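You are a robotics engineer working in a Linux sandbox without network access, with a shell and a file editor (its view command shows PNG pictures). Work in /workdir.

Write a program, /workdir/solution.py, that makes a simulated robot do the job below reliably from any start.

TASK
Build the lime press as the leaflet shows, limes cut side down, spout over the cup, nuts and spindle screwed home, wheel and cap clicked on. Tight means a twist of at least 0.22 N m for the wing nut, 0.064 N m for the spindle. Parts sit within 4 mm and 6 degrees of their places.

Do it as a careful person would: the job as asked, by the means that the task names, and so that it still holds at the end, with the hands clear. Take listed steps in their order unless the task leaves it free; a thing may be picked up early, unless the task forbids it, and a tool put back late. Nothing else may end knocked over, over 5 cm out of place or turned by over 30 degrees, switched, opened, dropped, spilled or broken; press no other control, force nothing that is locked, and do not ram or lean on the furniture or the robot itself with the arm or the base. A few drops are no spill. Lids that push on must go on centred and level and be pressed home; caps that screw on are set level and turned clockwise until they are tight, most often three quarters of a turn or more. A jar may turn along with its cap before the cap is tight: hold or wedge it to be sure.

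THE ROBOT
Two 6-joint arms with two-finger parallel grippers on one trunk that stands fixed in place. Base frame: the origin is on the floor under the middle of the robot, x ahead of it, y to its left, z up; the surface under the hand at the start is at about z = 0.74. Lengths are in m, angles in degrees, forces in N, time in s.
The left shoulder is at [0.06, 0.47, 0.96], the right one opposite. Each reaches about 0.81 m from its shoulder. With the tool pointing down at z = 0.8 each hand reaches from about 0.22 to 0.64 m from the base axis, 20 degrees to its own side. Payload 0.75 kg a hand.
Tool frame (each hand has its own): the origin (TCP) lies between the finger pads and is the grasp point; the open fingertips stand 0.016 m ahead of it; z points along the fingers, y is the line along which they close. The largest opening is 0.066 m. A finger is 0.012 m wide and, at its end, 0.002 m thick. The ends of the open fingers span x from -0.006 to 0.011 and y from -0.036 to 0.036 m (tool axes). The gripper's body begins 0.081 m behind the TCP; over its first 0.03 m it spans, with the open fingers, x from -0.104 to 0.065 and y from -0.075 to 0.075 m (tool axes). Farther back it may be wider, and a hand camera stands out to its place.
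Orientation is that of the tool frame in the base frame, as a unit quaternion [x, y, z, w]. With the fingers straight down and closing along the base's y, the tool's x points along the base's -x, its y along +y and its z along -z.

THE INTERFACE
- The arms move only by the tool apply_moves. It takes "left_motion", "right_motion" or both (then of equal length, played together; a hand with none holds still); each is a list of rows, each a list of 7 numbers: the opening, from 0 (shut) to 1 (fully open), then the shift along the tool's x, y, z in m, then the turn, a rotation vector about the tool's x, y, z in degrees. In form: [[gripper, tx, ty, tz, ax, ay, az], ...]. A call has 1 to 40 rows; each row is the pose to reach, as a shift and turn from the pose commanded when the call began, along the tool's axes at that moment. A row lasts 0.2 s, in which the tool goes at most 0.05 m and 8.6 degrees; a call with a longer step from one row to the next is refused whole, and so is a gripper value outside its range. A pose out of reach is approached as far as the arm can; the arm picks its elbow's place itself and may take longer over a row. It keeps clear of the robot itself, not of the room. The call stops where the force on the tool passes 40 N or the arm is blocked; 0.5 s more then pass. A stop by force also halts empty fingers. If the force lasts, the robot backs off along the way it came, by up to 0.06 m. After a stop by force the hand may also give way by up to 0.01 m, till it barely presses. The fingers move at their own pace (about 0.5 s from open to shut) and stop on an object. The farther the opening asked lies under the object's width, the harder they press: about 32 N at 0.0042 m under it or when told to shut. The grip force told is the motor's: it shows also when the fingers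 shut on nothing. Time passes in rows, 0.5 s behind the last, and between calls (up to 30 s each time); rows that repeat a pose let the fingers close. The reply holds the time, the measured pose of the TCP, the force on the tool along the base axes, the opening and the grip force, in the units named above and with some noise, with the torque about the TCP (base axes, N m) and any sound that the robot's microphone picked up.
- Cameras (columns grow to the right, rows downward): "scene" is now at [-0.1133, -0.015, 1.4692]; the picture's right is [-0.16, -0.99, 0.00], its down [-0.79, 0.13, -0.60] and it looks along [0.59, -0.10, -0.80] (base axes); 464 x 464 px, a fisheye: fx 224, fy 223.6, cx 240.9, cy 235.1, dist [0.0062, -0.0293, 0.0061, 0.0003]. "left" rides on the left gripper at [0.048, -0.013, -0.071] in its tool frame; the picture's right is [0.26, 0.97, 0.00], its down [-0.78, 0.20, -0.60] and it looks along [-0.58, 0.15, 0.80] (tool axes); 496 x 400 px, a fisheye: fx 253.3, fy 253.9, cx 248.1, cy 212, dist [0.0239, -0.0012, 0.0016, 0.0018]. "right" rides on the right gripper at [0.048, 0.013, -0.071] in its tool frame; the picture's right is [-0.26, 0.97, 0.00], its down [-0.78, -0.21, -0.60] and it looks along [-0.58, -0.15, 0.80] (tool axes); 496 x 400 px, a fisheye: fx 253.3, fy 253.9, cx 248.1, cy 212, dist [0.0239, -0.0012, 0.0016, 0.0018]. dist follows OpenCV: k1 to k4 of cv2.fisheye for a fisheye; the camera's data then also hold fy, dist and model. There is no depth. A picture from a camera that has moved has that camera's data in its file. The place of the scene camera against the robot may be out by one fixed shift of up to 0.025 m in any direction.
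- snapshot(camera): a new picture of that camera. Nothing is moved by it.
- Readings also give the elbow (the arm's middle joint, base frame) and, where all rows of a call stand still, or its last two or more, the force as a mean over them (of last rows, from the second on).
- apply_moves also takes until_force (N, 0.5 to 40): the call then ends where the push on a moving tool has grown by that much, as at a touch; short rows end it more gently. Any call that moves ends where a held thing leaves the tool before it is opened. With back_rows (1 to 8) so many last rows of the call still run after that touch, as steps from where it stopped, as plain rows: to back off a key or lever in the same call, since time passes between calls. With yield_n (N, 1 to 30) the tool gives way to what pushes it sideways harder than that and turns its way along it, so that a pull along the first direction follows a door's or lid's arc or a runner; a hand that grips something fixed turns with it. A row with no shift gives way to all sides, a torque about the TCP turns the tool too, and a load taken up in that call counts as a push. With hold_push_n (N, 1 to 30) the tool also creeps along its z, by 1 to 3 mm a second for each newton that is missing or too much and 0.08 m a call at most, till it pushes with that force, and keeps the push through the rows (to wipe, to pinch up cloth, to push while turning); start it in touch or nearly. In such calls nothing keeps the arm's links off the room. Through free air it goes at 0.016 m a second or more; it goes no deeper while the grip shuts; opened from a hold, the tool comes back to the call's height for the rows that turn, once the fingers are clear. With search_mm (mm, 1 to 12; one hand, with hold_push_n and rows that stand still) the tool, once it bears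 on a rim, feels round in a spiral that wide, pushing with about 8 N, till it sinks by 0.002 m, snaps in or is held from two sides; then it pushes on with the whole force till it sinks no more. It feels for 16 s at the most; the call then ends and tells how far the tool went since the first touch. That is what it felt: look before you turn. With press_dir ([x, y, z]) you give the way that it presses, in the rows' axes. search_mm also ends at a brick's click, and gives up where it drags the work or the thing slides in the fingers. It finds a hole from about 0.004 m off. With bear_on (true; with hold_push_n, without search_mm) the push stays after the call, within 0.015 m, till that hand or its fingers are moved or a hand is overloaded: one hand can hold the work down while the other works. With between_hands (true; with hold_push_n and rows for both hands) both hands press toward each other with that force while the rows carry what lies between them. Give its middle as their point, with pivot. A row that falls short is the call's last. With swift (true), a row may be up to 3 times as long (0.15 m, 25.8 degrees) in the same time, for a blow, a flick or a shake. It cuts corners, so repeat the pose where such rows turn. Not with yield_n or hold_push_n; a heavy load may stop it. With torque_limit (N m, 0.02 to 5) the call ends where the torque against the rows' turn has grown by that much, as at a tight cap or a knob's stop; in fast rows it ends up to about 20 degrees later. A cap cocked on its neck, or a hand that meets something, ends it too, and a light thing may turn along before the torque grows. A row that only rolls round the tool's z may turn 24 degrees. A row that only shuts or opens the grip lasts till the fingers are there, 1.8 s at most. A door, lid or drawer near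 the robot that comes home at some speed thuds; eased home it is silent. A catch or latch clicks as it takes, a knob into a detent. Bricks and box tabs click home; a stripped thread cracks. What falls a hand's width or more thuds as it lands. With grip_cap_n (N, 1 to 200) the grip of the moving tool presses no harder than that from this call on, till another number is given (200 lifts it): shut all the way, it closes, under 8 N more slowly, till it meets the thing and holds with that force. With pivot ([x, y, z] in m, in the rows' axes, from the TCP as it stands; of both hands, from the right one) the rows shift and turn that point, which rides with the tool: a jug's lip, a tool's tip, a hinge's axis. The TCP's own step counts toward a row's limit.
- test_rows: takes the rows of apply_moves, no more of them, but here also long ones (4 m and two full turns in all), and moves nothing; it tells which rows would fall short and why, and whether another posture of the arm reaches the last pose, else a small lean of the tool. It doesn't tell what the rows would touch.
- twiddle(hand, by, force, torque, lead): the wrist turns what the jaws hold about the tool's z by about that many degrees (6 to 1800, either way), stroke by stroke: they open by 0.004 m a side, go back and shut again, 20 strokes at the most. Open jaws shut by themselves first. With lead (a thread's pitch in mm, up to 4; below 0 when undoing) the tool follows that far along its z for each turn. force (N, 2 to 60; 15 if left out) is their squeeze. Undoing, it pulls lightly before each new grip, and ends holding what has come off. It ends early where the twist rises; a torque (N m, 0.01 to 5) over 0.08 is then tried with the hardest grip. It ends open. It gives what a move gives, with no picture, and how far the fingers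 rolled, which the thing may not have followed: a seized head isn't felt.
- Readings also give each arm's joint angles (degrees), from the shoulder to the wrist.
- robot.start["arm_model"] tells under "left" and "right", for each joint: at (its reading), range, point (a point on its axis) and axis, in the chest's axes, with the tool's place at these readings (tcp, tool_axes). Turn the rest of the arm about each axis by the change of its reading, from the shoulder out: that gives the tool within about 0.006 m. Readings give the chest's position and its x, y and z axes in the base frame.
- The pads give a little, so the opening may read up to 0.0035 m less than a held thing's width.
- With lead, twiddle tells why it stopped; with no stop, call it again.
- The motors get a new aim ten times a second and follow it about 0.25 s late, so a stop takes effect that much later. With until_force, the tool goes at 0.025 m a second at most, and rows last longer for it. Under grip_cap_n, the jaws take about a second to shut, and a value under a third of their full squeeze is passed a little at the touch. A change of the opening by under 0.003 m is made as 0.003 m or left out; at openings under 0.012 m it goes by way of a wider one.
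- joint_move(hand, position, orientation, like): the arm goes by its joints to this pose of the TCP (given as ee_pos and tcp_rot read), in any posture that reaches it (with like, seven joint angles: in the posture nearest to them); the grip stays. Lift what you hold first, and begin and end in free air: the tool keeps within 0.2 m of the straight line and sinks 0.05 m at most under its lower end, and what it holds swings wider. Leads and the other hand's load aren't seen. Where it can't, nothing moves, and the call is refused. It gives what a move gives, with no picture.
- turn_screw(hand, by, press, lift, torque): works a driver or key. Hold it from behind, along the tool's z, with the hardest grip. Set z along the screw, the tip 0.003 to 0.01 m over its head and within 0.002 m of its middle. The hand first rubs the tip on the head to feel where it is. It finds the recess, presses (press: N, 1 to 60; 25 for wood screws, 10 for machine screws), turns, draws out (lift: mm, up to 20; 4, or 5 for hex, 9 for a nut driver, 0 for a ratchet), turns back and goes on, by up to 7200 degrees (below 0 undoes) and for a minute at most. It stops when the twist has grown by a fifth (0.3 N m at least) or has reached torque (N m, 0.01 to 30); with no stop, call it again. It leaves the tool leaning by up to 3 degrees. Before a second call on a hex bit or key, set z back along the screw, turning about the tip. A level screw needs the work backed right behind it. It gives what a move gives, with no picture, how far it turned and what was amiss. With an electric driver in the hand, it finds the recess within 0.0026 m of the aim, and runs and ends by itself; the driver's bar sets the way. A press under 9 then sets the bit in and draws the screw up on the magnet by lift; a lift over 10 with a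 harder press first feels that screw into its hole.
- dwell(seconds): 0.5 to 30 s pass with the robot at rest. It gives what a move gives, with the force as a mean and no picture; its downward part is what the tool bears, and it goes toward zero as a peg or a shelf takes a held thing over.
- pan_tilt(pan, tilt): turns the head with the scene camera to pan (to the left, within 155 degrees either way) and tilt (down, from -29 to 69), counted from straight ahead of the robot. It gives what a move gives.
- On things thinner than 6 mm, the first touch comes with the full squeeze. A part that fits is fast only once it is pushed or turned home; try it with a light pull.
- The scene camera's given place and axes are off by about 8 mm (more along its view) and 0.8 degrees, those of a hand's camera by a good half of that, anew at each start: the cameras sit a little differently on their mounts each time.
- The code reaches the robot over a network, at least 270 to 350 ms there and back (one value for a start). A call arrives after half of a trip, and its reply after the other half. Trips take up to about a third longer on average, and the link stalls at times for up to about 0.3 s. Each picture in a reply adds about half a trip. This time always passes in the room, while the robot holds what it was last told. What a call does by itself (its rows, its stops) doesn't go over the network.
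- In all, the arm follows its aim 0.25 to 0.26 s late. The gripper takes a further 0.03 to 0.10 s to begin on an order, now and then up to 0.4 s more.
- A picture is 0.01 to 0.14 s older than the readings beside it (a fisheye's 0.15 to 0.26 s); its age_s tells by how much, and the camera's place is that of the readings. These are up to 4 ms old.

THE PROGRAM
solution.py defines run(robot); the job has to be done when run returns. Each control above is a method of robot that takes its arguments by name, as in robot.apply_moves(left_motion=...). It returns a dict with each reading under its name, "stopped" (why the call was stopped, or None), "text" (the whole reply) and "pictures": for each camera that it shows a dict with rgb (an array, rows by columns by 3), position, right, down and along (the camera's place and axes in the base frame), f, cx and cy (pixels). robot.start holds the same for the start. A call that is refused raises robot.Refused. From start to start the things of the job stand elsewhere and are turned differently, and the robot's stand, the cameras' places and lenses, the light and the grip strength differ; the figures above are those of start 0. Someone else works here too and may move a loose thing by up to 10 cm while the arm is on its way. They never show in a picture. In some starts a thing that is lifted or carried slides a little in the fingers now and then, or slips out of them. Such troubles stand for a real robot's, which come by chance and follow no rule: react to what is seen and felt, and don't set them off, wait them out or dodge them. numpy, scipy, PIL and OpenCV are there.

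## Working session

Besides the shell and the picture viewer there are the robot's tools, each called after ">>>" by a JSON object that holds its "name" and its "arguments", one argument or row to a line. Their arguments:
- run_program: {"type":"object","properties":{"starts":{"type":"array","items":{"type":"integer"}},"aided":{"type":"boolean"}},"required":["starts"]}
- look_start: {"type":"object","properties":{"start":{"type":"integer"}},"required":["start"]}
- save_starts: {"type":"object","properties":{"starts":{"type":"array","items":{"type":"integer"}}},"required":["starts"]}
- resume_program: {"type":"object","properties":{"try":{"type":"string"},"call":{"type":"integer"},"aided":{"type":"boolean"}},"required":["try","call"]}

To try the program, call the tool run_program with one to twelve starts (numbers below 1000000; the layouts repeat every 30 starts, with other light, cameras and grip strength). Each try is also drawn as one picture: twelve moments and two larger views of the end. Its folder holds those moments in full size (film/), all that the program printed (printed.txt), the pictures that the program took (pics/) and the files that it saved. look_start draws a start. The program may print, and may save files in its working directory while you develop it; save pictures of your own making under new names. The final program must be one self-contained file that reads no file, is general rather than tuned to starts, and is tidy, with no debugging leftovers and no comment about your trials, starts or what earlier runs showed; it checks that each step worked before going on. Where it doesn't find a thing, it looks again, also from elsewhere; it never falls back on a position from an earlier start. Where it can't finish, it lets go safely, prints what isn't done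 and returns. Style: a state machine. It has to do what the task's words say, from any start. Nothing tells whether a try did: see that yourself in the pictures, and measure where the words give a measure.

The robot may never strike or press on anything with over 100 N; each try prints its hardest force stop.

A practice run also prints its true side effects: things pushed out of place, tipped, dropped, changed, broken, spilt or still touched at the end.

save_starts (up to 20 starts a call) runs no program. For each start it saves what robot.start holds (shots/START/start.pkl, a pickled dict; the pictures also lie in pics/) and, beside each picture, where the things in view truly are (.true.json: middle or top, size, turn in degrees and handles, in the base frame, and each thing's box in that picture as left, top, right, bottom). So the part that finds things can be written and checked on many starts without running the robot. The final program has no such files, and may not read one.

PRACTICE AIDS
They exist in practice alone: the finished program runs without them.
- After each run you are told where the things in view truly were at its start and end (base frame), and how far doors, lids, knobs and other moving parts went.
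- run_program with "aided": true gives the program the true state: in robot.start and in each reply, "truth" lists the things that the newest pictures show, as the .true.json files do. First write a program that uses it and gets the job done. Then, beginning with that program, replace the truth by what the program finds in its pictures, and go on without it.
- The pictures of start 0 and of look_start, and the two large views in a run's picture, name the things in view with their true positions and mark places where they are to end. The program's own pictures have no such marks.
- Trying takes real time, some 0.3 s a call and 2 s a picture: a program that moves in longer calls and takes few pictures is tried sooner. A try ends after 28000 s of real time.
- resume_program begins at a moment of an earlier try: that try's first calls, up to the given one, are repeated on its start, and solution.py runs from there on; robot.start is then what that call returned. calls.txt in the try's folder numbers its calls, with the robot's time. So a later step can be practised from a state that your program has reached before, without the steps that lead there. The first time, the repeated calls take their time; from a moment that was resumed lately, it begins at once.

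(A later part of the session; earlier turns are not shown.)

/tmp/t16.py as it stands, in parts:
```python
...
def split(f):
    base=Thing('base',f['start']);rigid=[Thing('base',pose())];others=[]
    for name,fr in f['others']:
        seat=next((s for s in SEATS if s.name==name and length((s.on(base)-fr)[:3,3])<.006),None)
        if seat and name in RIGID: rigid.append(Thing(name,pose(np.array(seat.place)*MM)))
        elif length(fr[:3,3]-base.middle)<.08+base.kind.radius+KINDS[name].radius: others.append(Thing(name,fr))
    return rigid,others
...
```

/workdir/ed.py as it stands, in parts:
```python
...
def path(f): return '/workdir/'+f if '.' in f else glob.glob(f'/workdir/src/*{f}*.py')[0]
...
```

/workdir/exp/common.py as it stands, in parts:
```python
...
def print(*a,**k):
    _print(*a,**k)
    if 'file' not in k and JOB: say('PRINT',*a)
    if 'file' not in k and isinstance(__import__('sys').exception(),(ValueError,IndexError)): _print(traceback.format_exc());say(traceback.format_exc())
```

```bash
cd /workdir && cat src/60_plan.py
```

```text
# ---------------------------------------------------------------- keeping clear

def skin(sections, spacing):
    """Points (m) on a solid given in mm by its cross-sections: z, least and most x, least and most y."""
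    sections, points = np.array(sections, float), []
    for z in np.linspace(sections[0, 0], sections[-1, 0], int(np.ptp(sections[:, 0]) / spacing) + 2):
        x0, x1, y0, y1 = (np.interp(-z, -sections[:, 0], column) for column in sections[:, 1:].T)
        xs, ys = (np.linspace(low, high, int((high - low) / 9) + 2) for low, high in ((x0, x1), (y0, y1)))
        points += [(x, y, z) for x in xs for y in ys if z == sections[0, 0] or x in (x0, x1) or y in (y0, y1)]
    return np.array(points) * MM


FINGER = skin([(16, -1.3, 9, 0, 2.3), (-36, -21, 23, 5, 25), (-50, -26, 28, 6, 26), (-70, -23, 23, 6, 26)], 6)
GRIPPER = np.concatenate([skin(sections, 12) for sections in (
    [(-70, -26, 26, -80, 80), (-104, -26, 26, -80, 80)], [(-68, 30, 62, -27, 27), (-82, 30, 70, -27, 27)],
    [(-84, -100, -30, -27, 27), (-101, -112, -30, -27, 27), (-135, -116, -30, -27, 27)],
    [(-128, -38, 38, -38, 38), (-210, -38, 38, -38, 38)])])
MARGINS = np.array([0, 2, 4, 7, 11, 18])
TALLEST_LOOSE = 0.045
MAP_CORNER, MAP_SIZE = np.array([0, -0.85]), (960, 1800)


def hand_points(opening):
    finger = FINGER + [0, opening / 2, 0]
    return np.concatenate([finger, finger * [1, -1, 1], GRIPPER])


def map_cells(points):
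    return tuple(np.clip((points[..., k] - MAP_CORNER[k]) / MM + 0.5, 0, MAP_SIZE[k] - 1).astype(np.int32)
                 for k in range(2))


def height_map(things):
    """The height of the things over the table in cells of a millimetre, in steps of a tenth."""
    heights = np.zeros(MAP_SIZE, np.int16)
    for thing in things:
        points = np.concatenate([thing.points, carry(thing.frame, thing.kind.edge_points)])
        own, cells = np.zeros_like(heights), map_cells(points)
        np.maximum.at(own, cells, ((points[:, 2] - TABLE) / MM * 10).astype(np.int16))
        window = tuple(slice(max(cell.min() - 35, 0), cell.max() + 35) for cell in cells)
        kernel = np.ones((int(3 * thing.kind.spacing / MM) | 1,) * 2, np.uint8)
        heights[window] = np.maximum(heights[window], cv2.morphologyEx(own[window], cv2.MORPH_CLOSE, kernel))
    return heights


def widened(image, by):
    return cv2.dilate(image, cv2.getStructuringElement(cv2.MORPH_ELLIPSE, (2 * by + 1, 2 * by + 1)))


class Terrain:
    """What stands on the table, what is planned to, and the robot's trunk, as height maps widened by margins."""

    def __init__(self, things, arms, planned=()):
        heights = height_map(things)
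        if planned:
            heights = np.maximum(heights, widened(height_map(planned), 8))
        heights[:175] = np.maximum(heights[:175], 1050)
        for arm in arms:
            cv2.circle(heights, tuple(int(cell) for cell in map_cells(arm.shoulder)[::-1]), 110, 2700, -1)
        self.maps = [heights]
        for step in np.diff(MARGINS):
            self.maps.append(widened(self.maps[-1], int(step)))

    def gaps(self, points, level=0):
        """How high points are over what lies under them."""
        return points[..., 2] - TABLE - self.maps[level][map_cells(points)] * (MM / 10)

    def room(self, arm, q, points):
        """The widest margin (mm) that points riding on the tool have in each posture, or -1."""
        elbow, wrist, _, tools = chain(arm.shoulder, q)
        along, across = np.array(list(itertools.product(np.linspace(0, 0.6, 8), (-0.025, 0, 0.025)))).T[..., None]
        sideways = unit(np.cross(elbow - wrist, Z))
        forearm = wrist[:, None] + along * (elbow - wrist)[:, None] + across * sideways[:, None] - 0.05 * Z
        room = np.full(len(q), -1)
        for first in range(0, len(q), 1000):
            left = np.arange(first, min(first + 1000, len(q)))
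            left = left[self.gaps(forearm[left], -1).min(1) > 0]
            placed = carry(tools[left].astype(np.float32), points).astype(np.float32)
            for level, margin in enumerate(MARGINS):
                clear = self.gaps(placed, level).min(1, initial=1) > -1.2 * MM
                left, placed = left[clear], placed[clear]
                room[left] = margin
        return room


def raised(arm, q, height):
    """The posture with the tool at a height, drawn toward the shoulder as far as the reach demands."""
    tool = arm.tool_at(q)
    tool[2, 3] = max(height, tool[2, 3])
    wrist = tool[:3, 3] - HAND * tool[:3, 2] - arm.shoulder
    most = np.sqrt(max(max(WRIST_REACH, length(chain(arm.shoulder, q)[1] - arm.shoulder)) ** 2 - wrist[2] ** 2, 0))
    tool[:2, 3] -= unit(wrist[:2]) * max(length(wrist[:2]) - most, 0)
    up = arm.solve(tool)
    up[5] = q[5] + wrap(up[5] - q[5])
    return np.clip(up, np.minimum(JOINT_LOW, q), np.maximum(JOINT_HIGH, q))


def joint_line(arm, start, end, step=0.028):
    """Postures between two, the first left out."""
    tools = arm.tool_at(np.linspace(start, end, 9))
    way = length(np.diff(tools[:, :3, 3], axis=0)).sum()
    spin = length(rotation_vector(np.swapaxes(tools[:-1, :3, :3], 1, 2) @ tools[1:, :3, :3])).sum()
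    return np.linspace(start, end, int(max(way / step, spin / (7 * DEG))) + 2)[1:]


def route(arm, start, goal, terrain, points):
    """Postures that take points riding on the tool up, over whatever is in the way, and down to a goal."""
    heights = [arm.tool_at(q)[2, 3] for q in (start, goal)]
    for level in max(heights) + np.array([0, 0.025, 0.05, 0.08, 0.11, 0.15, 0.19, 0.24, 0.3]):
        up, down = ([raised(arm, q, z) for z in np.linspace(low, level, int((level - low) / 0.025) + 2)]
                    for q, low in zip((start, goal), heights))
        if np.isnan([up[-1], down[-1]]).any():
            break
        across = joint_line(arm, up[-1], down[-1], 0.015)
        swept_points = carry(arm.tool_at(across), points)
        lowest = terrain.gaps(swept_points, -1).min()
        if len(across) > 5:
            lowest = min(lowest, swept_points[..., 2].min() - TABLE - TALLEST_LOOSE)
        if lowest > 14 * MM and terrain.room(arm, np.array([*up[3:], *across, *down[1:]]), points).min() >= 0:
            rise, fall = (leg[1:] if level > low + 2 * MM else [] for leg, low in zip((up, down), heights))
            return np.array([*rise, *rise[-1:], *joint_line(arm, up[-1], down[-1]), *fall[::-1], goal])
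    raise Failed(f"the {arm.side} arm has no free way")


# ---------------------------------------------------------------- planning transfers

FINGER_GAP, TIGHT_GAP, RELEASE_GAP = 7 * MM, 3.5 * MM, 2 * MM
BRUSHING = np.array([2, 4, 6]) * MM


def opening_for(grasp, gap=FINGER_GAP):
    return min(grasp.width + 2 * gap, FULL_OPENING)


def posture_cost(arm, tools, rise):
    """How awkward it is for an arm to come down by a height onto tool poses; it shuns those where it was blocked."""
    q, above_q = arm.solve(tools), arm.solve(shifted(tools, rise * Z))
    margin = np.minimum(joint_margin(q), joint_margin(above_q)) / DEG
    lean = angle_between(tools[..., :3, 2], -Z) / DEG
    cost = (np.maximum(20 - margin, 0) / 10) ** 2 + (lean / 40) ** 2 + (q[..., 3] / 1.5) ** 2 + (q[..., 5] / 4) ** 2
    for snag in arm.snags:
        near = np.maximum(1 - length(tools[..., :3, 3] - snag[:3, 3]) / 0.15, 0)
        cost = cost + near * (4 + 6 * np.maximum(1 - angle_between(tools[..., :3, 2], snag[:3, 2]) / (35 * DEG), 0))
    return q, np.where(margin > 2, cost, np.inf)


def attainable(arm, tool, terrain):
    """Whether an arm can come down onto a tool pose with the gripper's body clear."""
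    q, cost = posture_cost(arm, tool[None], 0.025)
    return np.isfinite(cost[0]) and terrain.room(arm, q, GRIPPER)[0] >= 0


def grasp_costs(arm, name, frames, terrain, gap=TIGHT_GAP, rise=0.04, along=np.zeros(3)):
    """For each frame of a part and each grasp, the least cost over the part's symmetries, and that symmetry.
    Fingers that close along a given direction cost less."""
    grasps = GRASPS[name]
    tools = frames[:, None, None] @ symmetries(name)[:, None] @ np.array([grasp.tool for grasp in grasps])
    costs = np.full(tools.shape[:3], np.inf)
    slant = np.abs(tools[..., 2, 1])
    most_slant = np.where(np.arange(len(frames)) == 0, 0.75, 0.33 if name == "nut" else 0.1)
    usable = (tools[..., 2, 2] < -0.45) & (slant < most_slant[:, None, None])
    for index, grasp in enumerate(grasps):
        chosen = usable[:, :, index]
        q, cost = posture_cost(arm, tools[:, :, index][chosen], rise)
        able = np.isfinite(cost)
        room = terrain.room(arm, q[able], hand_points(opening_for(grasp, gap)))
        cost[able] += np.where(room < 0, np.inf, 16 / (room + 2.0))
        costs[:, :, index][chosen] = cost + grasp.cost + (slant[:, :, index][chosen] / 0.3) ** 2
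    costs -= 15 * (tools[..., :3, 1] @ along) ** 2
    return costs.min(1), costs.argmin(1)


def within_reach(name, frames, arms, terrain):
    """For each frame of a part, whether an arm can take it from there."""
    return np.any([np.isfinite(grasp_costs(arm, name, frames, terrain)[0]).any(1) for arm in arms], 0)


def can_take(thing, arms, terrain):
    return within_reach(thing.name, thing.frame[None], arms, terrain)[0]


def terrain_in_turn(name, site, things, arms):
    """The fixtures, and the press on a site as far as it is built when the last part of a name has its turn."""
    press = [Thing("base", site)]
    last = max(index for index, seat in enumerate(SEATS) if seat.name == name)
    press += [Thing(seat.name, seat.on(press[0])) for seat in SEATS[:last]]
    return Terrain([thing for thing in things if thing.name in FIXTURES], arms, press)


def ways_down(thing):
    """How a thing can be put down: the spindle doesn't stand, and a nut on its side keeps to its roll."""
    if thing.name == "nut":
        return [np.eye(3), min(LYING_NUT, key=lambda rest: abs(rest[2, :2].prod() - thing.frame[2, :2].prod()))]
    return thing.kind.rests[thing.name == "spindle":]


def staging_frames(thing, arms, taken, area):
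    """Ways to put a thing down for a while: where both arms reach, near the building arm, and near the thing."""
    kind, taken = thing.kind, taken.copy()
    (x0, x1), (y0, y1) = map_cells(area)
    taken[:x0] = taken[x1:] = taken[:, :y0] = taken[:, y1:] = True
    free = cv2.distanceTransform((~taken).astype(np.uint8), cv2.DIST_L2, 3) * MM
    spots = np.array(list(itertools.product(*[np.arange(low, high, 0.02) for low, high in area.T])))
    shapes = []
    for rest in ways_down(thing):
        sweep = 2 * np.pi / (len(symmetries(thing.name)) if rest[2, 2] > 0.99 else 1)
        shapes += [kind.resting(turn(Z, yaw) @ rest, np.zeros(2))
                   for yaw in np.arange(0, sweep - DEG, min(sweep / 12, 30 * DEG) if sweep > 1 else 1)]
    shapes, shifts = np.array(shapes), np.column_stack([spots, np.zeros(len(spots))])
    outlines = carry(shapes, kind.points[::len(kind.points) // 120 + 1])
    spare = np.array([free[map_cells(outline + shifts[:, None])].min(1) for outline in outlines])
    roomiest = np.where(spare.max(0) > 0.013, np.minimum(spare.max(0), 0.04), -np.inf)
    reach = np.array([length(spots - arm.shoulder[:2]) for arm in arms])
    away, chosen = length(spots - thing.middle[:2]), set()
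    for rank, count in ((reach.max(0), 7), (np.abs(reach[0] - 0.42) + 0.3 * away, 4),
                        (away + np.maximum(reach.min(0) - 0.5, 0), 3)):
        rank = rank - 1.5 * roomiest
        for _ in range(count):
            chosen.add(index := rank.argmin())
            rank[length(spots - spots[index]) < 0.03] += 1
    frames = [shifted(shape, shifts[index]) for index in chosen for shape in shapes[spare[:, index] > 0.013]]
    return np.array(frames).reshape(-1, 4, 4)


@dataclass
class Transfer:
    """One arm takes a thing by a grasp and puts it down; the turns pick among the thing's symmetries. A makeshift
    transfer takes a nut as if it lay otherwise than it does: the closing fingers turn it."""
    arm: Arm
    thing: Thing
    seat: Seat = None
    grasp: Grasp = None
    start_turn: np.ndarray = field(default_factory=pose)
    end_turn: np.ndarray = field(default_factory=pose)
    goal: np.ndarray = None
    makeshift: bool = False


def plan_transfer(thing, seat, base, arms, terrain, staging, mishaps, at_once=True):
    """The first of the cheapest transfers that bring a thing to its seat, by way of staging frames if need be, or
    None. Where nothing else will do, the back of a finger may brush what stands beside the thing."""
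    name, grasps, turns = thing.name, GRASPS[thing.name], symmetries(thing.name)
    frames = np.concatenate([thing.frame[None], staging])
    seating = np.array([grasp.seating for grasp in grasps])
    goal = seat.on(base)
    last, last_turn = grasp_costs(arms[0], name, shifted(goal, Z * seat.release * MM)[None], terrain, RELEASE_GAP,
                                  (25 + seat.entry - seat.release) * MM)
    last = last[0] + seating if at_once else seating
    costs, best_turns = zip(*[grasp_costs(arm, name, frames, terrain) for arm in arms])
    for arm, cost, best_turn in zip(arms, costs, best_turns):
        for overlap in BRUSHING:
            shut = np.isinf(cost[0])
            brushing, brushing_turn = grasp_costs(arm, name, frames[:1], terrain, TIGHT_GAP - overlap)
            cost[0, shut], best_turn[0, shut] = brushing[0, shut] + 20 + 3 * overlap / MM, brushing_turn[0, shut]
        cost += [3 * mishaps[arm, grasp] for grasp in grasps]
    direct = costs[0] + last
    remaining = direct.min(1)
    moves = np.array([(cost[:, None] + cost).min(-1) for cost in costs]) + 5
    moves += 2 * length(frames[:, None, :3, 3] - frames[:, :3, 3])
    moves[:, :, 0] = np.inf
    for _ in range(2):
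        remaining = np.minimum(remaining, (moves + remaining).min((0, 2)))
    first = moves[:, 0] + remaining
    if at_once and direct[0].min() <= first.min() and np.isfinite(direct[0].min()):
        g = direct[0].argmin()
        return Transfer(arms[0], thing, seat, grasps[g], turns[best_turns[0][0, g]], turns[last_turn[0, g]])
    if not np.isfinite(first.min()):
        return None
    a, f = np.unravel_index(first.argmin(), first.shape)
    g = (costs[a][0] + costs[a][f]).argmin()
    start_turn, goal = turns[best_turns[a][0, g]], frames[f] @ turns[best_turns[a][f, g]]
    return Transfer(arms[a], thing, None, grasps[g], start_turn, goal=goal)


def plan_put_down(transfer, terrain, frames):
    """The transfer that sets a thing, held as it is, on the handiest of some frames."""
    arm, name = transfer.arm, transfer.thing.name
    costs, turns = (table[:, GRASPS[name].index(transfer.grasp)] for table in grasp_costs(arm, name, frames, terrain))
    best = (costs + 10 * length(frames[:, :3, 3] - arm.tool[:3, 3])).argmin()
    if not np.isfinite(costs[best]):
        raise Failed(f"there is no place to put the {name} down")
    return replace(transfer, seat=None, goal=frames[best] @ symmetries(name)[turns[best]])


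# ---------------------------------------------------------------- planning where the base stands

ROD_HOLD = 168


def base_awkwardness(frames, arm):
    """How far the building arm is from easy reach of a base; infinite where it can't work on it."""
    spots = carry(frames, np.array([(0, 0, 0), (0, -POST_SPAN, 0), (0, POST_SPAN, 0), (CUP_AHEAD, 0, 0)]) * MM)
    reach = length(spots[..., :2] - arm.shoulder[:2])
    spare = np.minimum(np.array([0.515, 0.53, 0.53, 0.57]) - reach, reach - 0.27).min(-1)
    return np.where(spare > 0, (np.maximum(0.05 - spare, 0) / 0.02) ** 2, np.inf)


def slide(start, end, count=12):
    """Frames of the base on its way over the table."""
    share = np.linspace(0, 1, count)
    spin = wrap(bearing(end[:3, 0]) - bearing(start[:3, 0]))
    return pose(start[:3, 3] + share[:, None] * (end - start)[:3, 3], turn(Z, share * spin) @ start[:3, :3])


def swept(frames, points):
    """Which points the base's plate passes over on its way, with a margin that grows along it."""
    corners = np.array(rounded(BASE_OUTLINE, 25))[::3] * MM
    normals = unit(np.roll(corners, -1, 0) - corners)[:, ::-1] * [1, -1]
    inside = np.zeros(len(points), bool)
    for back, margin in zip(inverse(frames), np.linspace(4 * MM, 18 * MM, len(frames))):
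        inside |= (carry(back, points)[:, :2] @ normals.T - (corners * normals).sum(1)).max(1) < margin
    return inside


def swept_cells(frames):
    cells = np.argwhere(np.ones((MAP_SIZE[0] // 4, MAP_SIZE[1] // 4))) * 4 * MM + MAP_CORNER + 2 * MM
    inside = swept(frames, np.column_stack([cells, np.full(len(cells), TABLE)]))
    return np.kron(inside.reshape(MAP_SIZE[0] // 4, -1), np.ones((4, 4), bool))


def rod_holds(frames, arms, terrain):
    """The cost, and for each arm the tool's pose in the base's frame, of the best two-handed hold along a way."""
    options = []
    for arm in arms:
        holds = np.array([pose((0, y * MM, 0)) @ grasp.tool for y in POSTS
                          for grasp in pinches((0, 0, ROD_HOLD), 7.6, 8, (35, 45, 55), yaws=range(0, 360, 15))])
        q, cost = posture_cost(arm, frames[::len(frames) // 4, None] @ holds, 0.045)
        cost = cost.max(0)
        for index in np.flatnonzero(np.isfinite(cost)):
            if terrain.room(arm, q[:, index], hand_points(0.03)).min() < MARGINS[-2]:
                cost[index] = np.inf
        options.append([(cost[index], holds[index]) for index in np.argsort(cost)[:12] if np.isfinite(cost[index])])
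    hand = hand_points(0.03)[::6]
    for (a, first), (b, second) in sorted(itertools.product(*options), key=lambda pair: pair[0][0] + pair[1][0]):
        if length(carry(first, hand)[:, None] - carry(second, hand)).min() > 0.035:
            return a + b, (first, second)
    return np.inf, None


def plan_drag(base, things, arms, area):
    """Frames that take the base to where the left arm can build on it, with the least to clear out of the way."""
    grid = np.array(list(itertools.product(np.arange(0.28, 0.6, 0.015), np.arange(0, 0.4, 0.015),
                                           np.arange(-90, 91, 10) * DEG)))
    ends = pose(np.column_stack([grid[:, :2], np.full(len(grid), base.frame[2, 3])]),
                turn(Z, grid[:, 2]) @ base.frame[:3, :3])
    rods = carry(ends, np.array([(0, y, 0) for y in POSTS]) * MM)
    stretch = np.maximum(length(rods[..., :2] - arms[1].shoulder[:2]).min(1) - 0.67, 0)
    crowding = np.maximum(0.115 - rods[..., 1].min(1), 0)
    cost = (base_awkwardness(ends, arms[0]) + (stretch / 0.025) ** 2 + (crowding / 0.025) ** 2
            + 12 * length(grid[:, :2] - base.frame[:2, 3]) + 1.5 * grid[:, 2] ** 2)
    cost[carry(ends, base.kind.corners[::9])[..., 0].min(1) < area[0, 0] - 0.005] = np.inf
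    others = [thing for thing in things if thing is not base]
    outlines = [thing.points[::len(thing.points) // 150 + 1] for thing in others]
    owners = np.repeat(np.arange(len(others)), [len(outline) for outline in outlines])
    tolls = np.array([np.inf if thing.name in FIXTURES else 2 for thing in others])
    tried = [index for index in np.argsort(cost)[:500] if np.isfinite(cost[index])]
    for index in tried:
        cost[index] += tolls[np.unique(owners[swept(slide(base.frame, ends[index]), np.concatenate(outlines))])].sum()
    fixtures = [thing for thing in others if thing.name in FIXTURES]
    terrain, before = Terrain(fixtures, arms), Terrain([base, *fixtures], arms)
    shut_in = [thing for thing in others
               if thing not in fixtures and not can_take(thing, arms, before) and can_take(thing, arms, terrain)]
    for index in sorted(tried, key=lambda index: cost[index])[:40]:
        frames, after = slide(base.frame, ends[index]), Terrain(fixtures, arms, [Thing("base", ends[index])])
        if np.isfinite(cost[index]) and all(can_take(thing, arms, after) for thing in shut_in):
            if rod_holds(frames, arms, terrain)[0] < 9:
                return frames
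    raise Failed("there is no way to bring the base within reach")
```

```bash
cd /workdir && cat src/55_grasps.py; grep -n "washer" src/*.py
```

```text
# ---------------------------------------------------------------- grasps and seats

PAD_MIDDLE, FINGER_END = 3.2, 16
SLIGHT = (0, -10, 10, -20, 20, -30, 30, -40, 40, 50)
SIDEWAYS = tuple(sign * lean for lean in (46, 55, 70, 90, 110, 125, 134, 140) for sign in (-1, 1))
STEEP = (40, 46, 55, 125, 134, 140)
ALL_ROUND = (0, -15, 15, -30, 30, -40, 40, *SIDEWAYS)


@dataclass(eq=False)
class Grasp:
    """The tool's pose in a part's frame, the width between the pads, the cost of using the grasp at all, the cost
    of seating the part with it, and the most force that the fingers may use."""
    tool: np.ndarray
    width: float
    cost: float
    seating: float
    squeeze: float = FULL_SQUEEZE

    def holds(self, arm, within):
        """Whether an arm's shut fingers stand about as far apart as they should."""
        return abs(arm.opening + 1.5 * MM - self.width) < within and arm.opening > 0.5 * MM


def pinches(at, width, depth, leans, seating=30, yaws=(0,), cost=0.0, roll=0, pad=PAD_MIDDLE):
    """Grasps about a point of a part (mm), the fingertips a depth beyond it; the part can be seated with those
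    that lean no more than the given angle."""
    return [Grasp(pose(axes=turn(Z, yaw * DEG))
                  @ pose(np.array(at) * MM, turn(Y, roll * DEG) @ turn(Z, np.sign(roll) * np.pi / 2)
                         @ pointing_down(0, lean * DEG))
                  @ pose(np.array([-pad, 0, depth - FINGER_END]) * MM),
                  width * MM, cost, (lean / 25) ** 2 if abs(lean) <= seating else np.inf)
            for lean in leans for yaw in yaws]


def wall_pinches(radius, height, width, depth, yaws):
    return [grasp for side in (1, -1) for grasp in pinches(
        (0, side * radius, height), width, depth, SLIGHT, yaws=[yaw - side * 90 for yaw in yaws])]


def either_way(grasps):
    """Grasps, and the same ones with the hand turned half round."""
    flip = pose((PAD_MIDDLE * MM, 0, 0), turn(Z, np.pi)) @ pose((-PAD_MIDDLE * MM, 0, 0))
    return grasps + [replace(grasp, tool=grasp.tool @ flip) for grasp in grasps]


def end_pinches(height, depth, leans, over_axis=0.0):
    """Grasps of a lying part by its two end faces."""
    return either_way(pinches((over_axis, 0, height / 2), height, depth, leans, -1, cost=1 + over_axis / 2, roll=90))


def skew_pinches(at, width, depth, skew, leans, cost):
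    """Grasps of a part that are turned to either side of square."""
    frames = [pose(np.array(at) * [1, side, 1] * MM, turn(X, side * skew * DEG)) for side in (1, -1)]
    square = pinches((0, 0, 0), width, depth, [sign * lean for lean in leans for sign in (-1, 1)])
    return [Grasp(frame @ grasp.tool, width * MM, cost, np.inf) for frame in frames for grasp in square]


def gently(squeeze, grasps):
    return [replace(grasp, squeeze=squeeze) for grasp in grasps]


GRASPS = {
    "cup": pinches((0, 0, 32), 50.5, 6, ALL_ROUND),
    "strainer": pinches((0, 0, 18), 55, 5.5, SLIGHT),
    "pan": wall_pinches(74.5, 22, 2.7, 8, range(40, 321, 20)),
    "ring": wall_pinches(57.5, 41, 3.5, 10, [0]),
    "sieve": pinches((0, 0, 16), 11, 8, SLIGHT),
    "lime": gently(20, pinches((0, 0, 7), 44, 3, (0, -12, 12, -25, 25, -38, 38, 50))),
    "plate": pinches((0, 0, 27), 23, 9, SLIGHT),
    "sleeve": (pinches((0, 0, 39), 17.8, 8, SLIGHT, 10) + pinches((0, 0, 36), 17.8, 4, ALL_ROUND[5:], -1)
               + pinches((0, 0, 14), 17.8, 4, SIDEWAYS, -1) + end_pinches(50, 6, (0, -20, 20, -40, 40, -50, 50))),
    "crossbar": pinches((0, 0, 9), 30, 6, SLIGHT, 10, [90]),
    "washer": pinches((0, 0, 1.5), 21.2, 1.5, SLIGHT[:7], 10),
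    "nut": (pinches((0, 0, 6.5), 16.9, 4.5, SLIGHT[:7], 0, [90], pad=1)
            + gently(16, pinches((0, 0, 16), 39, 7.3, ALL_ROUND, -1)
                     + pinches((0, 0, 16), 39, 4.5, ALL_ROUND[5:], -1, cost=4)
                     + skew_pinches((0, 0.85, 12.5), 38, 7.3, 20, STEEP, 3)
                     + skew_pinches((0, 3.7, 11.45), 33.6, 7.3, 45, STEEP, 3))
            + skew_pinches((0, 15, 17.7), 9.9, 4.5, -15, (42, 48, 55), 1)
            + skew_pinches((0, 15.4, 19.3), 9.9, 4.5, -15, (70, 90), 2)
            + skew_pinches((0, 3.7, 11.45), 33.6, 3.5, 45, (44, 55, 90, 125, 136), 5)
            + end_pinches(11.3, 5, (0, -20, 20)) + end_pinches(11.3, 3, (-35, 35, -45, 45, -50, 50), 5.5)),
    "spindle": (pinches((0, 0, 55), 28, 4, [0], pad=1) + pinches((0, 0, 53.5), 28, 10, ALL_ROUND[3:], 50)
                + [grasp for height, width, depth, cost in ((76, 9.2, 9, 1), (76, 9.2, 5, 3.5), (30, 13.8, 8, 1),
                                                            (30, 13.8, 5, 2.5), (12, 13.8, 4, 3))
                   for grasp in pinches((0, 0, height), width, depth, SIDEWAYS, -1, cost=cost)]),
    "wheel": pinches((0, 0, 8), 55.8, 5, SLIGHT, 10),
    "cap": pinches((0, 0, 9), 18, 5, ALL_ROUND, 10) + pinches((0, 0, 17.5), 18, 7, (-50, 50, 58), 0, (0, 5, 10), 2),
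}


def is_free(grasp, kind):
    """Whether nothing of a part but the place that is gripped comes against the fingers."""
    x, y, z = carry(inverse(grasp.tool), kind.points).T / MM
    back = FINGER_END - z
    outward = np.abs(y) - grasp.width / MM / 2
    beside = (back > 0) & (x > -1.3 - 0.38 * back) & (x < 9 + 0.27 * back) & (outward < 10 + 0.44 * back)
    return (outward - 0.1 * back)[beside].max() < 1.2


GRASPS = {name: [grasp for grasp in grasps if is_free(grasp, KINDS[name])] for name, grasps in GRASPS.items()}
GRASPS["spout"] = either_way(pinches((92, 0, 19), 27.4, 5, SLIGHT))
GRASPS["rim"] = wall_pinches(57.5, 46, 3.5, 4, [0])
NUDGES = {"ring": "rim", "sieve": "sieve", "plate": "plate"}


def symmetries(name):
    """The turns of a part's frame that leave the part as it is."""
    count = {"base": 1, "pan": 1, "spout": 1, "crossbar": 2, "nut": 2}.get(name, 24)
    return pose(axes=turn(Z, np.arange(count) * 2 * np.pi / count))


@dataclass(eq=False)
class Seat:
    """Where a part belongs (mm, in the base's frame), how far above that it begins to go in, its play there, how
    far above its place it is let go, and the part that it goes into, if that isn't the base."""
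    name: str
    place: tuple
    entry: float
    play: float
    release: float = 0
    guide: str = None

    def on(self, base):
        return base.frame @ pose(np.array(self.place) * MM)

    def offset(self, thing, base):
        """Where a thing is, in mm from its place."""
        return (inverse(self.on(base)) @ thing.frame)[:3, 3] / MM


@dataclass
class Thread:
    """The pitch of a threaded part, the twist that it is tightened to, the turn of a stroke, the most strokes that it
    can take, and how wide the fingers open to go back."""
    pitch: float
    tight: float
    sweep: float
    strokes: int
    opening: float


THREADS = {"nut": Thread(1.25 * MM, 0.22, 180 * DEG, 22, 50 * MM),
           "spindle": Thread(4 * MM, 0.11, 280 * DEG, 12, 42 * MM)}
PUSH_FITS = {"wheel": 30, "cap": 19}
POSTS = (-POST_SPAN, POST_SPAN)
SEATS = [Seat("cup", (CUP_AHEAD, 0, 15), 4, 1.5), Seat("strainer", (CUP_AHEAD, 0, 44), 11, 2, guide="cup"),
         Seat("pan", (0, 0, 66), 6, 1.2), Seat("ring", (0, 0, 76), 7, 1.6, guide="pan"),
         Seat("sieve", (0, 0, 76), 50, 1.8, guide="ring"),
         *[Seat("lime", turn(Z, yaw * DEG) @ (30, 0, 80), 8, 2, 2, "ring") for yaw in (0, 120, 240)],
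         Seat("plate", (0, 0, 105.6), 20.4, 1.8, guide="ring"),
         *[Seat("sleeve", (0, y, 112), 83, 0.8) for y in POSTS], Seat("crossbar", (0, 0, 162), 33, 0.9),
         *[Seat("washer", (0, y, 178), 17, 0.8, 2) for y in POSTS],
         *[Seat("nut", (0, y, 181), 14, 0.8, 10) for y in POSTS],
         Seat("spindle", (0, 0, 148.3), 33.7, 1.2, 22, "crossbar"),
         Seat("wheel", (0, 0, 209.8), 26.5, 0.8, guide="crossbar"), Seat("cap", (0, 0, 227.3), 9.3, 0.8, guide="wheel")]
src/16_parts.py:62:    "washer": Kind("steel", 16, 0, tube(4.4, 10.6, 0, 3), spacing=1),
src/16_parts.py:68:COUNTS = {"lime": 3, "sleeve": 2, "washer": 2, "nut": 2}
src/50_find.py:10:                ("washer", "spindle", "nut")]
src/55_grasps.py:76:    "washer": pinches((0, 0, 1.5), 21.2, 1.5, SLIGHT[:7], 10),
src/55_grasps.py:156:         *[Seat("washer", (0, y, 178), 17, 0.8, 2) for y in POSTS],
```

```bash
cd /workdir && cat > mont2.py <<'E'
import sys,glob,os,cv2,numpy as np
run,lo,hi,cols,scale=sys.argv[1],int(sys.argv[2]),int(sys.argv[3]),int(sys.argv[4]),float(sys.argv[5])
step=int(sys.argv[6]) if len(sys.argv)>6 else 1
a,b=run.split('.')
fs=sorted(glob.glob(f'runs/{a}_start{b}/pics/*.png'),key=lambda f:int(os.path.basename(f).split('_')[0]))
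fs=[f for f in fs if lo<=int(os.path.basename(f).split('_')[0])<=hi][::step]
ims=[]
for f in fs:
    im=cv2.resize(cv2.imread(f),(int(496*scale),int(400*scale)),interpolation=cv2.INTER_AREA)
    cv2.putText(im,os.path.basename(f)[:-4],(3,14),0,0.5,(0,255,255),1); ims.append(im)
while len(ims)%cols: ims.append(np.zeros_like(ims[0]))
cv2.imwrite('tmp/a.png',np.vstack([np.hstack(ims[i:i+cols]) for i in range(0,len(ims),cols)]))
print(len(fs))
E
python3 mont2.py 049.104 640 720 6 0.55; cat runs/049_start104/pics/815_left.json | head -c 900; sed -n 590,660p runs/049_start104/calls.txt | tr '\n' ';'
```

```text
24
{"position": [0.4531, 0.6793, 0.9384], "right": [0.386, 0.9207, -0.0572], "down": [0.6338, -0.2197, 0.7417], "along": [0.6704, -0.3225, -0.6683], "f": 253.3, "cx": 248.1, "cy": 212.0, "fy": 253.9, "dist": [0.0239, -0.0012, 0.0016, 0.0018], "model": "fisheye", "age_s": 0.183}590 1402.5 s snapshot;591 1408.0 s apply_moves;592 1414.1 s apply_moves;593 1414.5 s snapshot;594 1421.2 s apply_moves;595 1427.9 s apply_moves;596 1428.3 s snapshot;597 1436.6 s apply_moves;598 1440.1 s apply_moves;599 1440.4 s snapshot;600 1445.2 s apply_moves;601 1445.6 s snapshot;602 1450.6 s apply_moves;603 1450.9 s snapshot;604 1455.6 s apply_moves;605 1456.0 s snapshot;606 1462.0 s apply_moves;607 1468.1 s apply_moves;608 1468.4 s snapshot;609 1474.8 s apply_moves;610 1480.8 s apply_moves;611 1481.1 s snapshot;612 1487.3 s apply_moves;613 1491.9 s apply_moves;614 1492.3 s snapshot;615 1498.6 s apply_moves;616 1499.0 s snapshot;617 1505.3 s apply_moves;618 1505.7 s snapshot;619 1510.2 s apply_moves;620 1510.6 s snapshot;621 1516.6 s apply_moves;622 1517.0 s snapshot;623 1521.5 s apply_moves;624 1521.8 s snapshot;625 1530.3 s apply_moves;626 1536.1 s apply_moves;627 1536.5 s snapshot;628 1539.3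 s apply_moves;629 1539.7 s snapshot;630 1541.5 s apply_moves;631 1543.0 s apply_moves;632 1544.7 s apply_moves;633 1546.2 s apply_moves;634 1547.9 s apply_moves;635 1553.5 s apply_moves;636 1554.0 s snapshot;637 1556.1 s apply_moves;638 1558.2 s apply_moves;639 1559.8 s apply_moves;640 1562.3 s apply_moves;641 1562.6 s snapshot;642 1570.5 s apply_moves;643 1577.6 s apply_moves;644 1578.0 s snapshot;645 1580.5 s apply_moves;646 1580.9 s snapshot;647 1582.4 s apply_moves;648 1583.9 s apply_moves;649 1585.2 s apply_moves;650 1586.8 s apply_moves;651 1588.4 s apply_moves;652 1590.2 s apply_moves;653 1597.0 s apply_moves;654 1597.5 s snapshot;655 1600.9 s apply_moves;656 1601.3 s snapshot;657 1603.3 s apply_moves;658 1605.0 s apply_moves;659 1606.3 s apply_moves;660 1607.6 s apply_moves;
```

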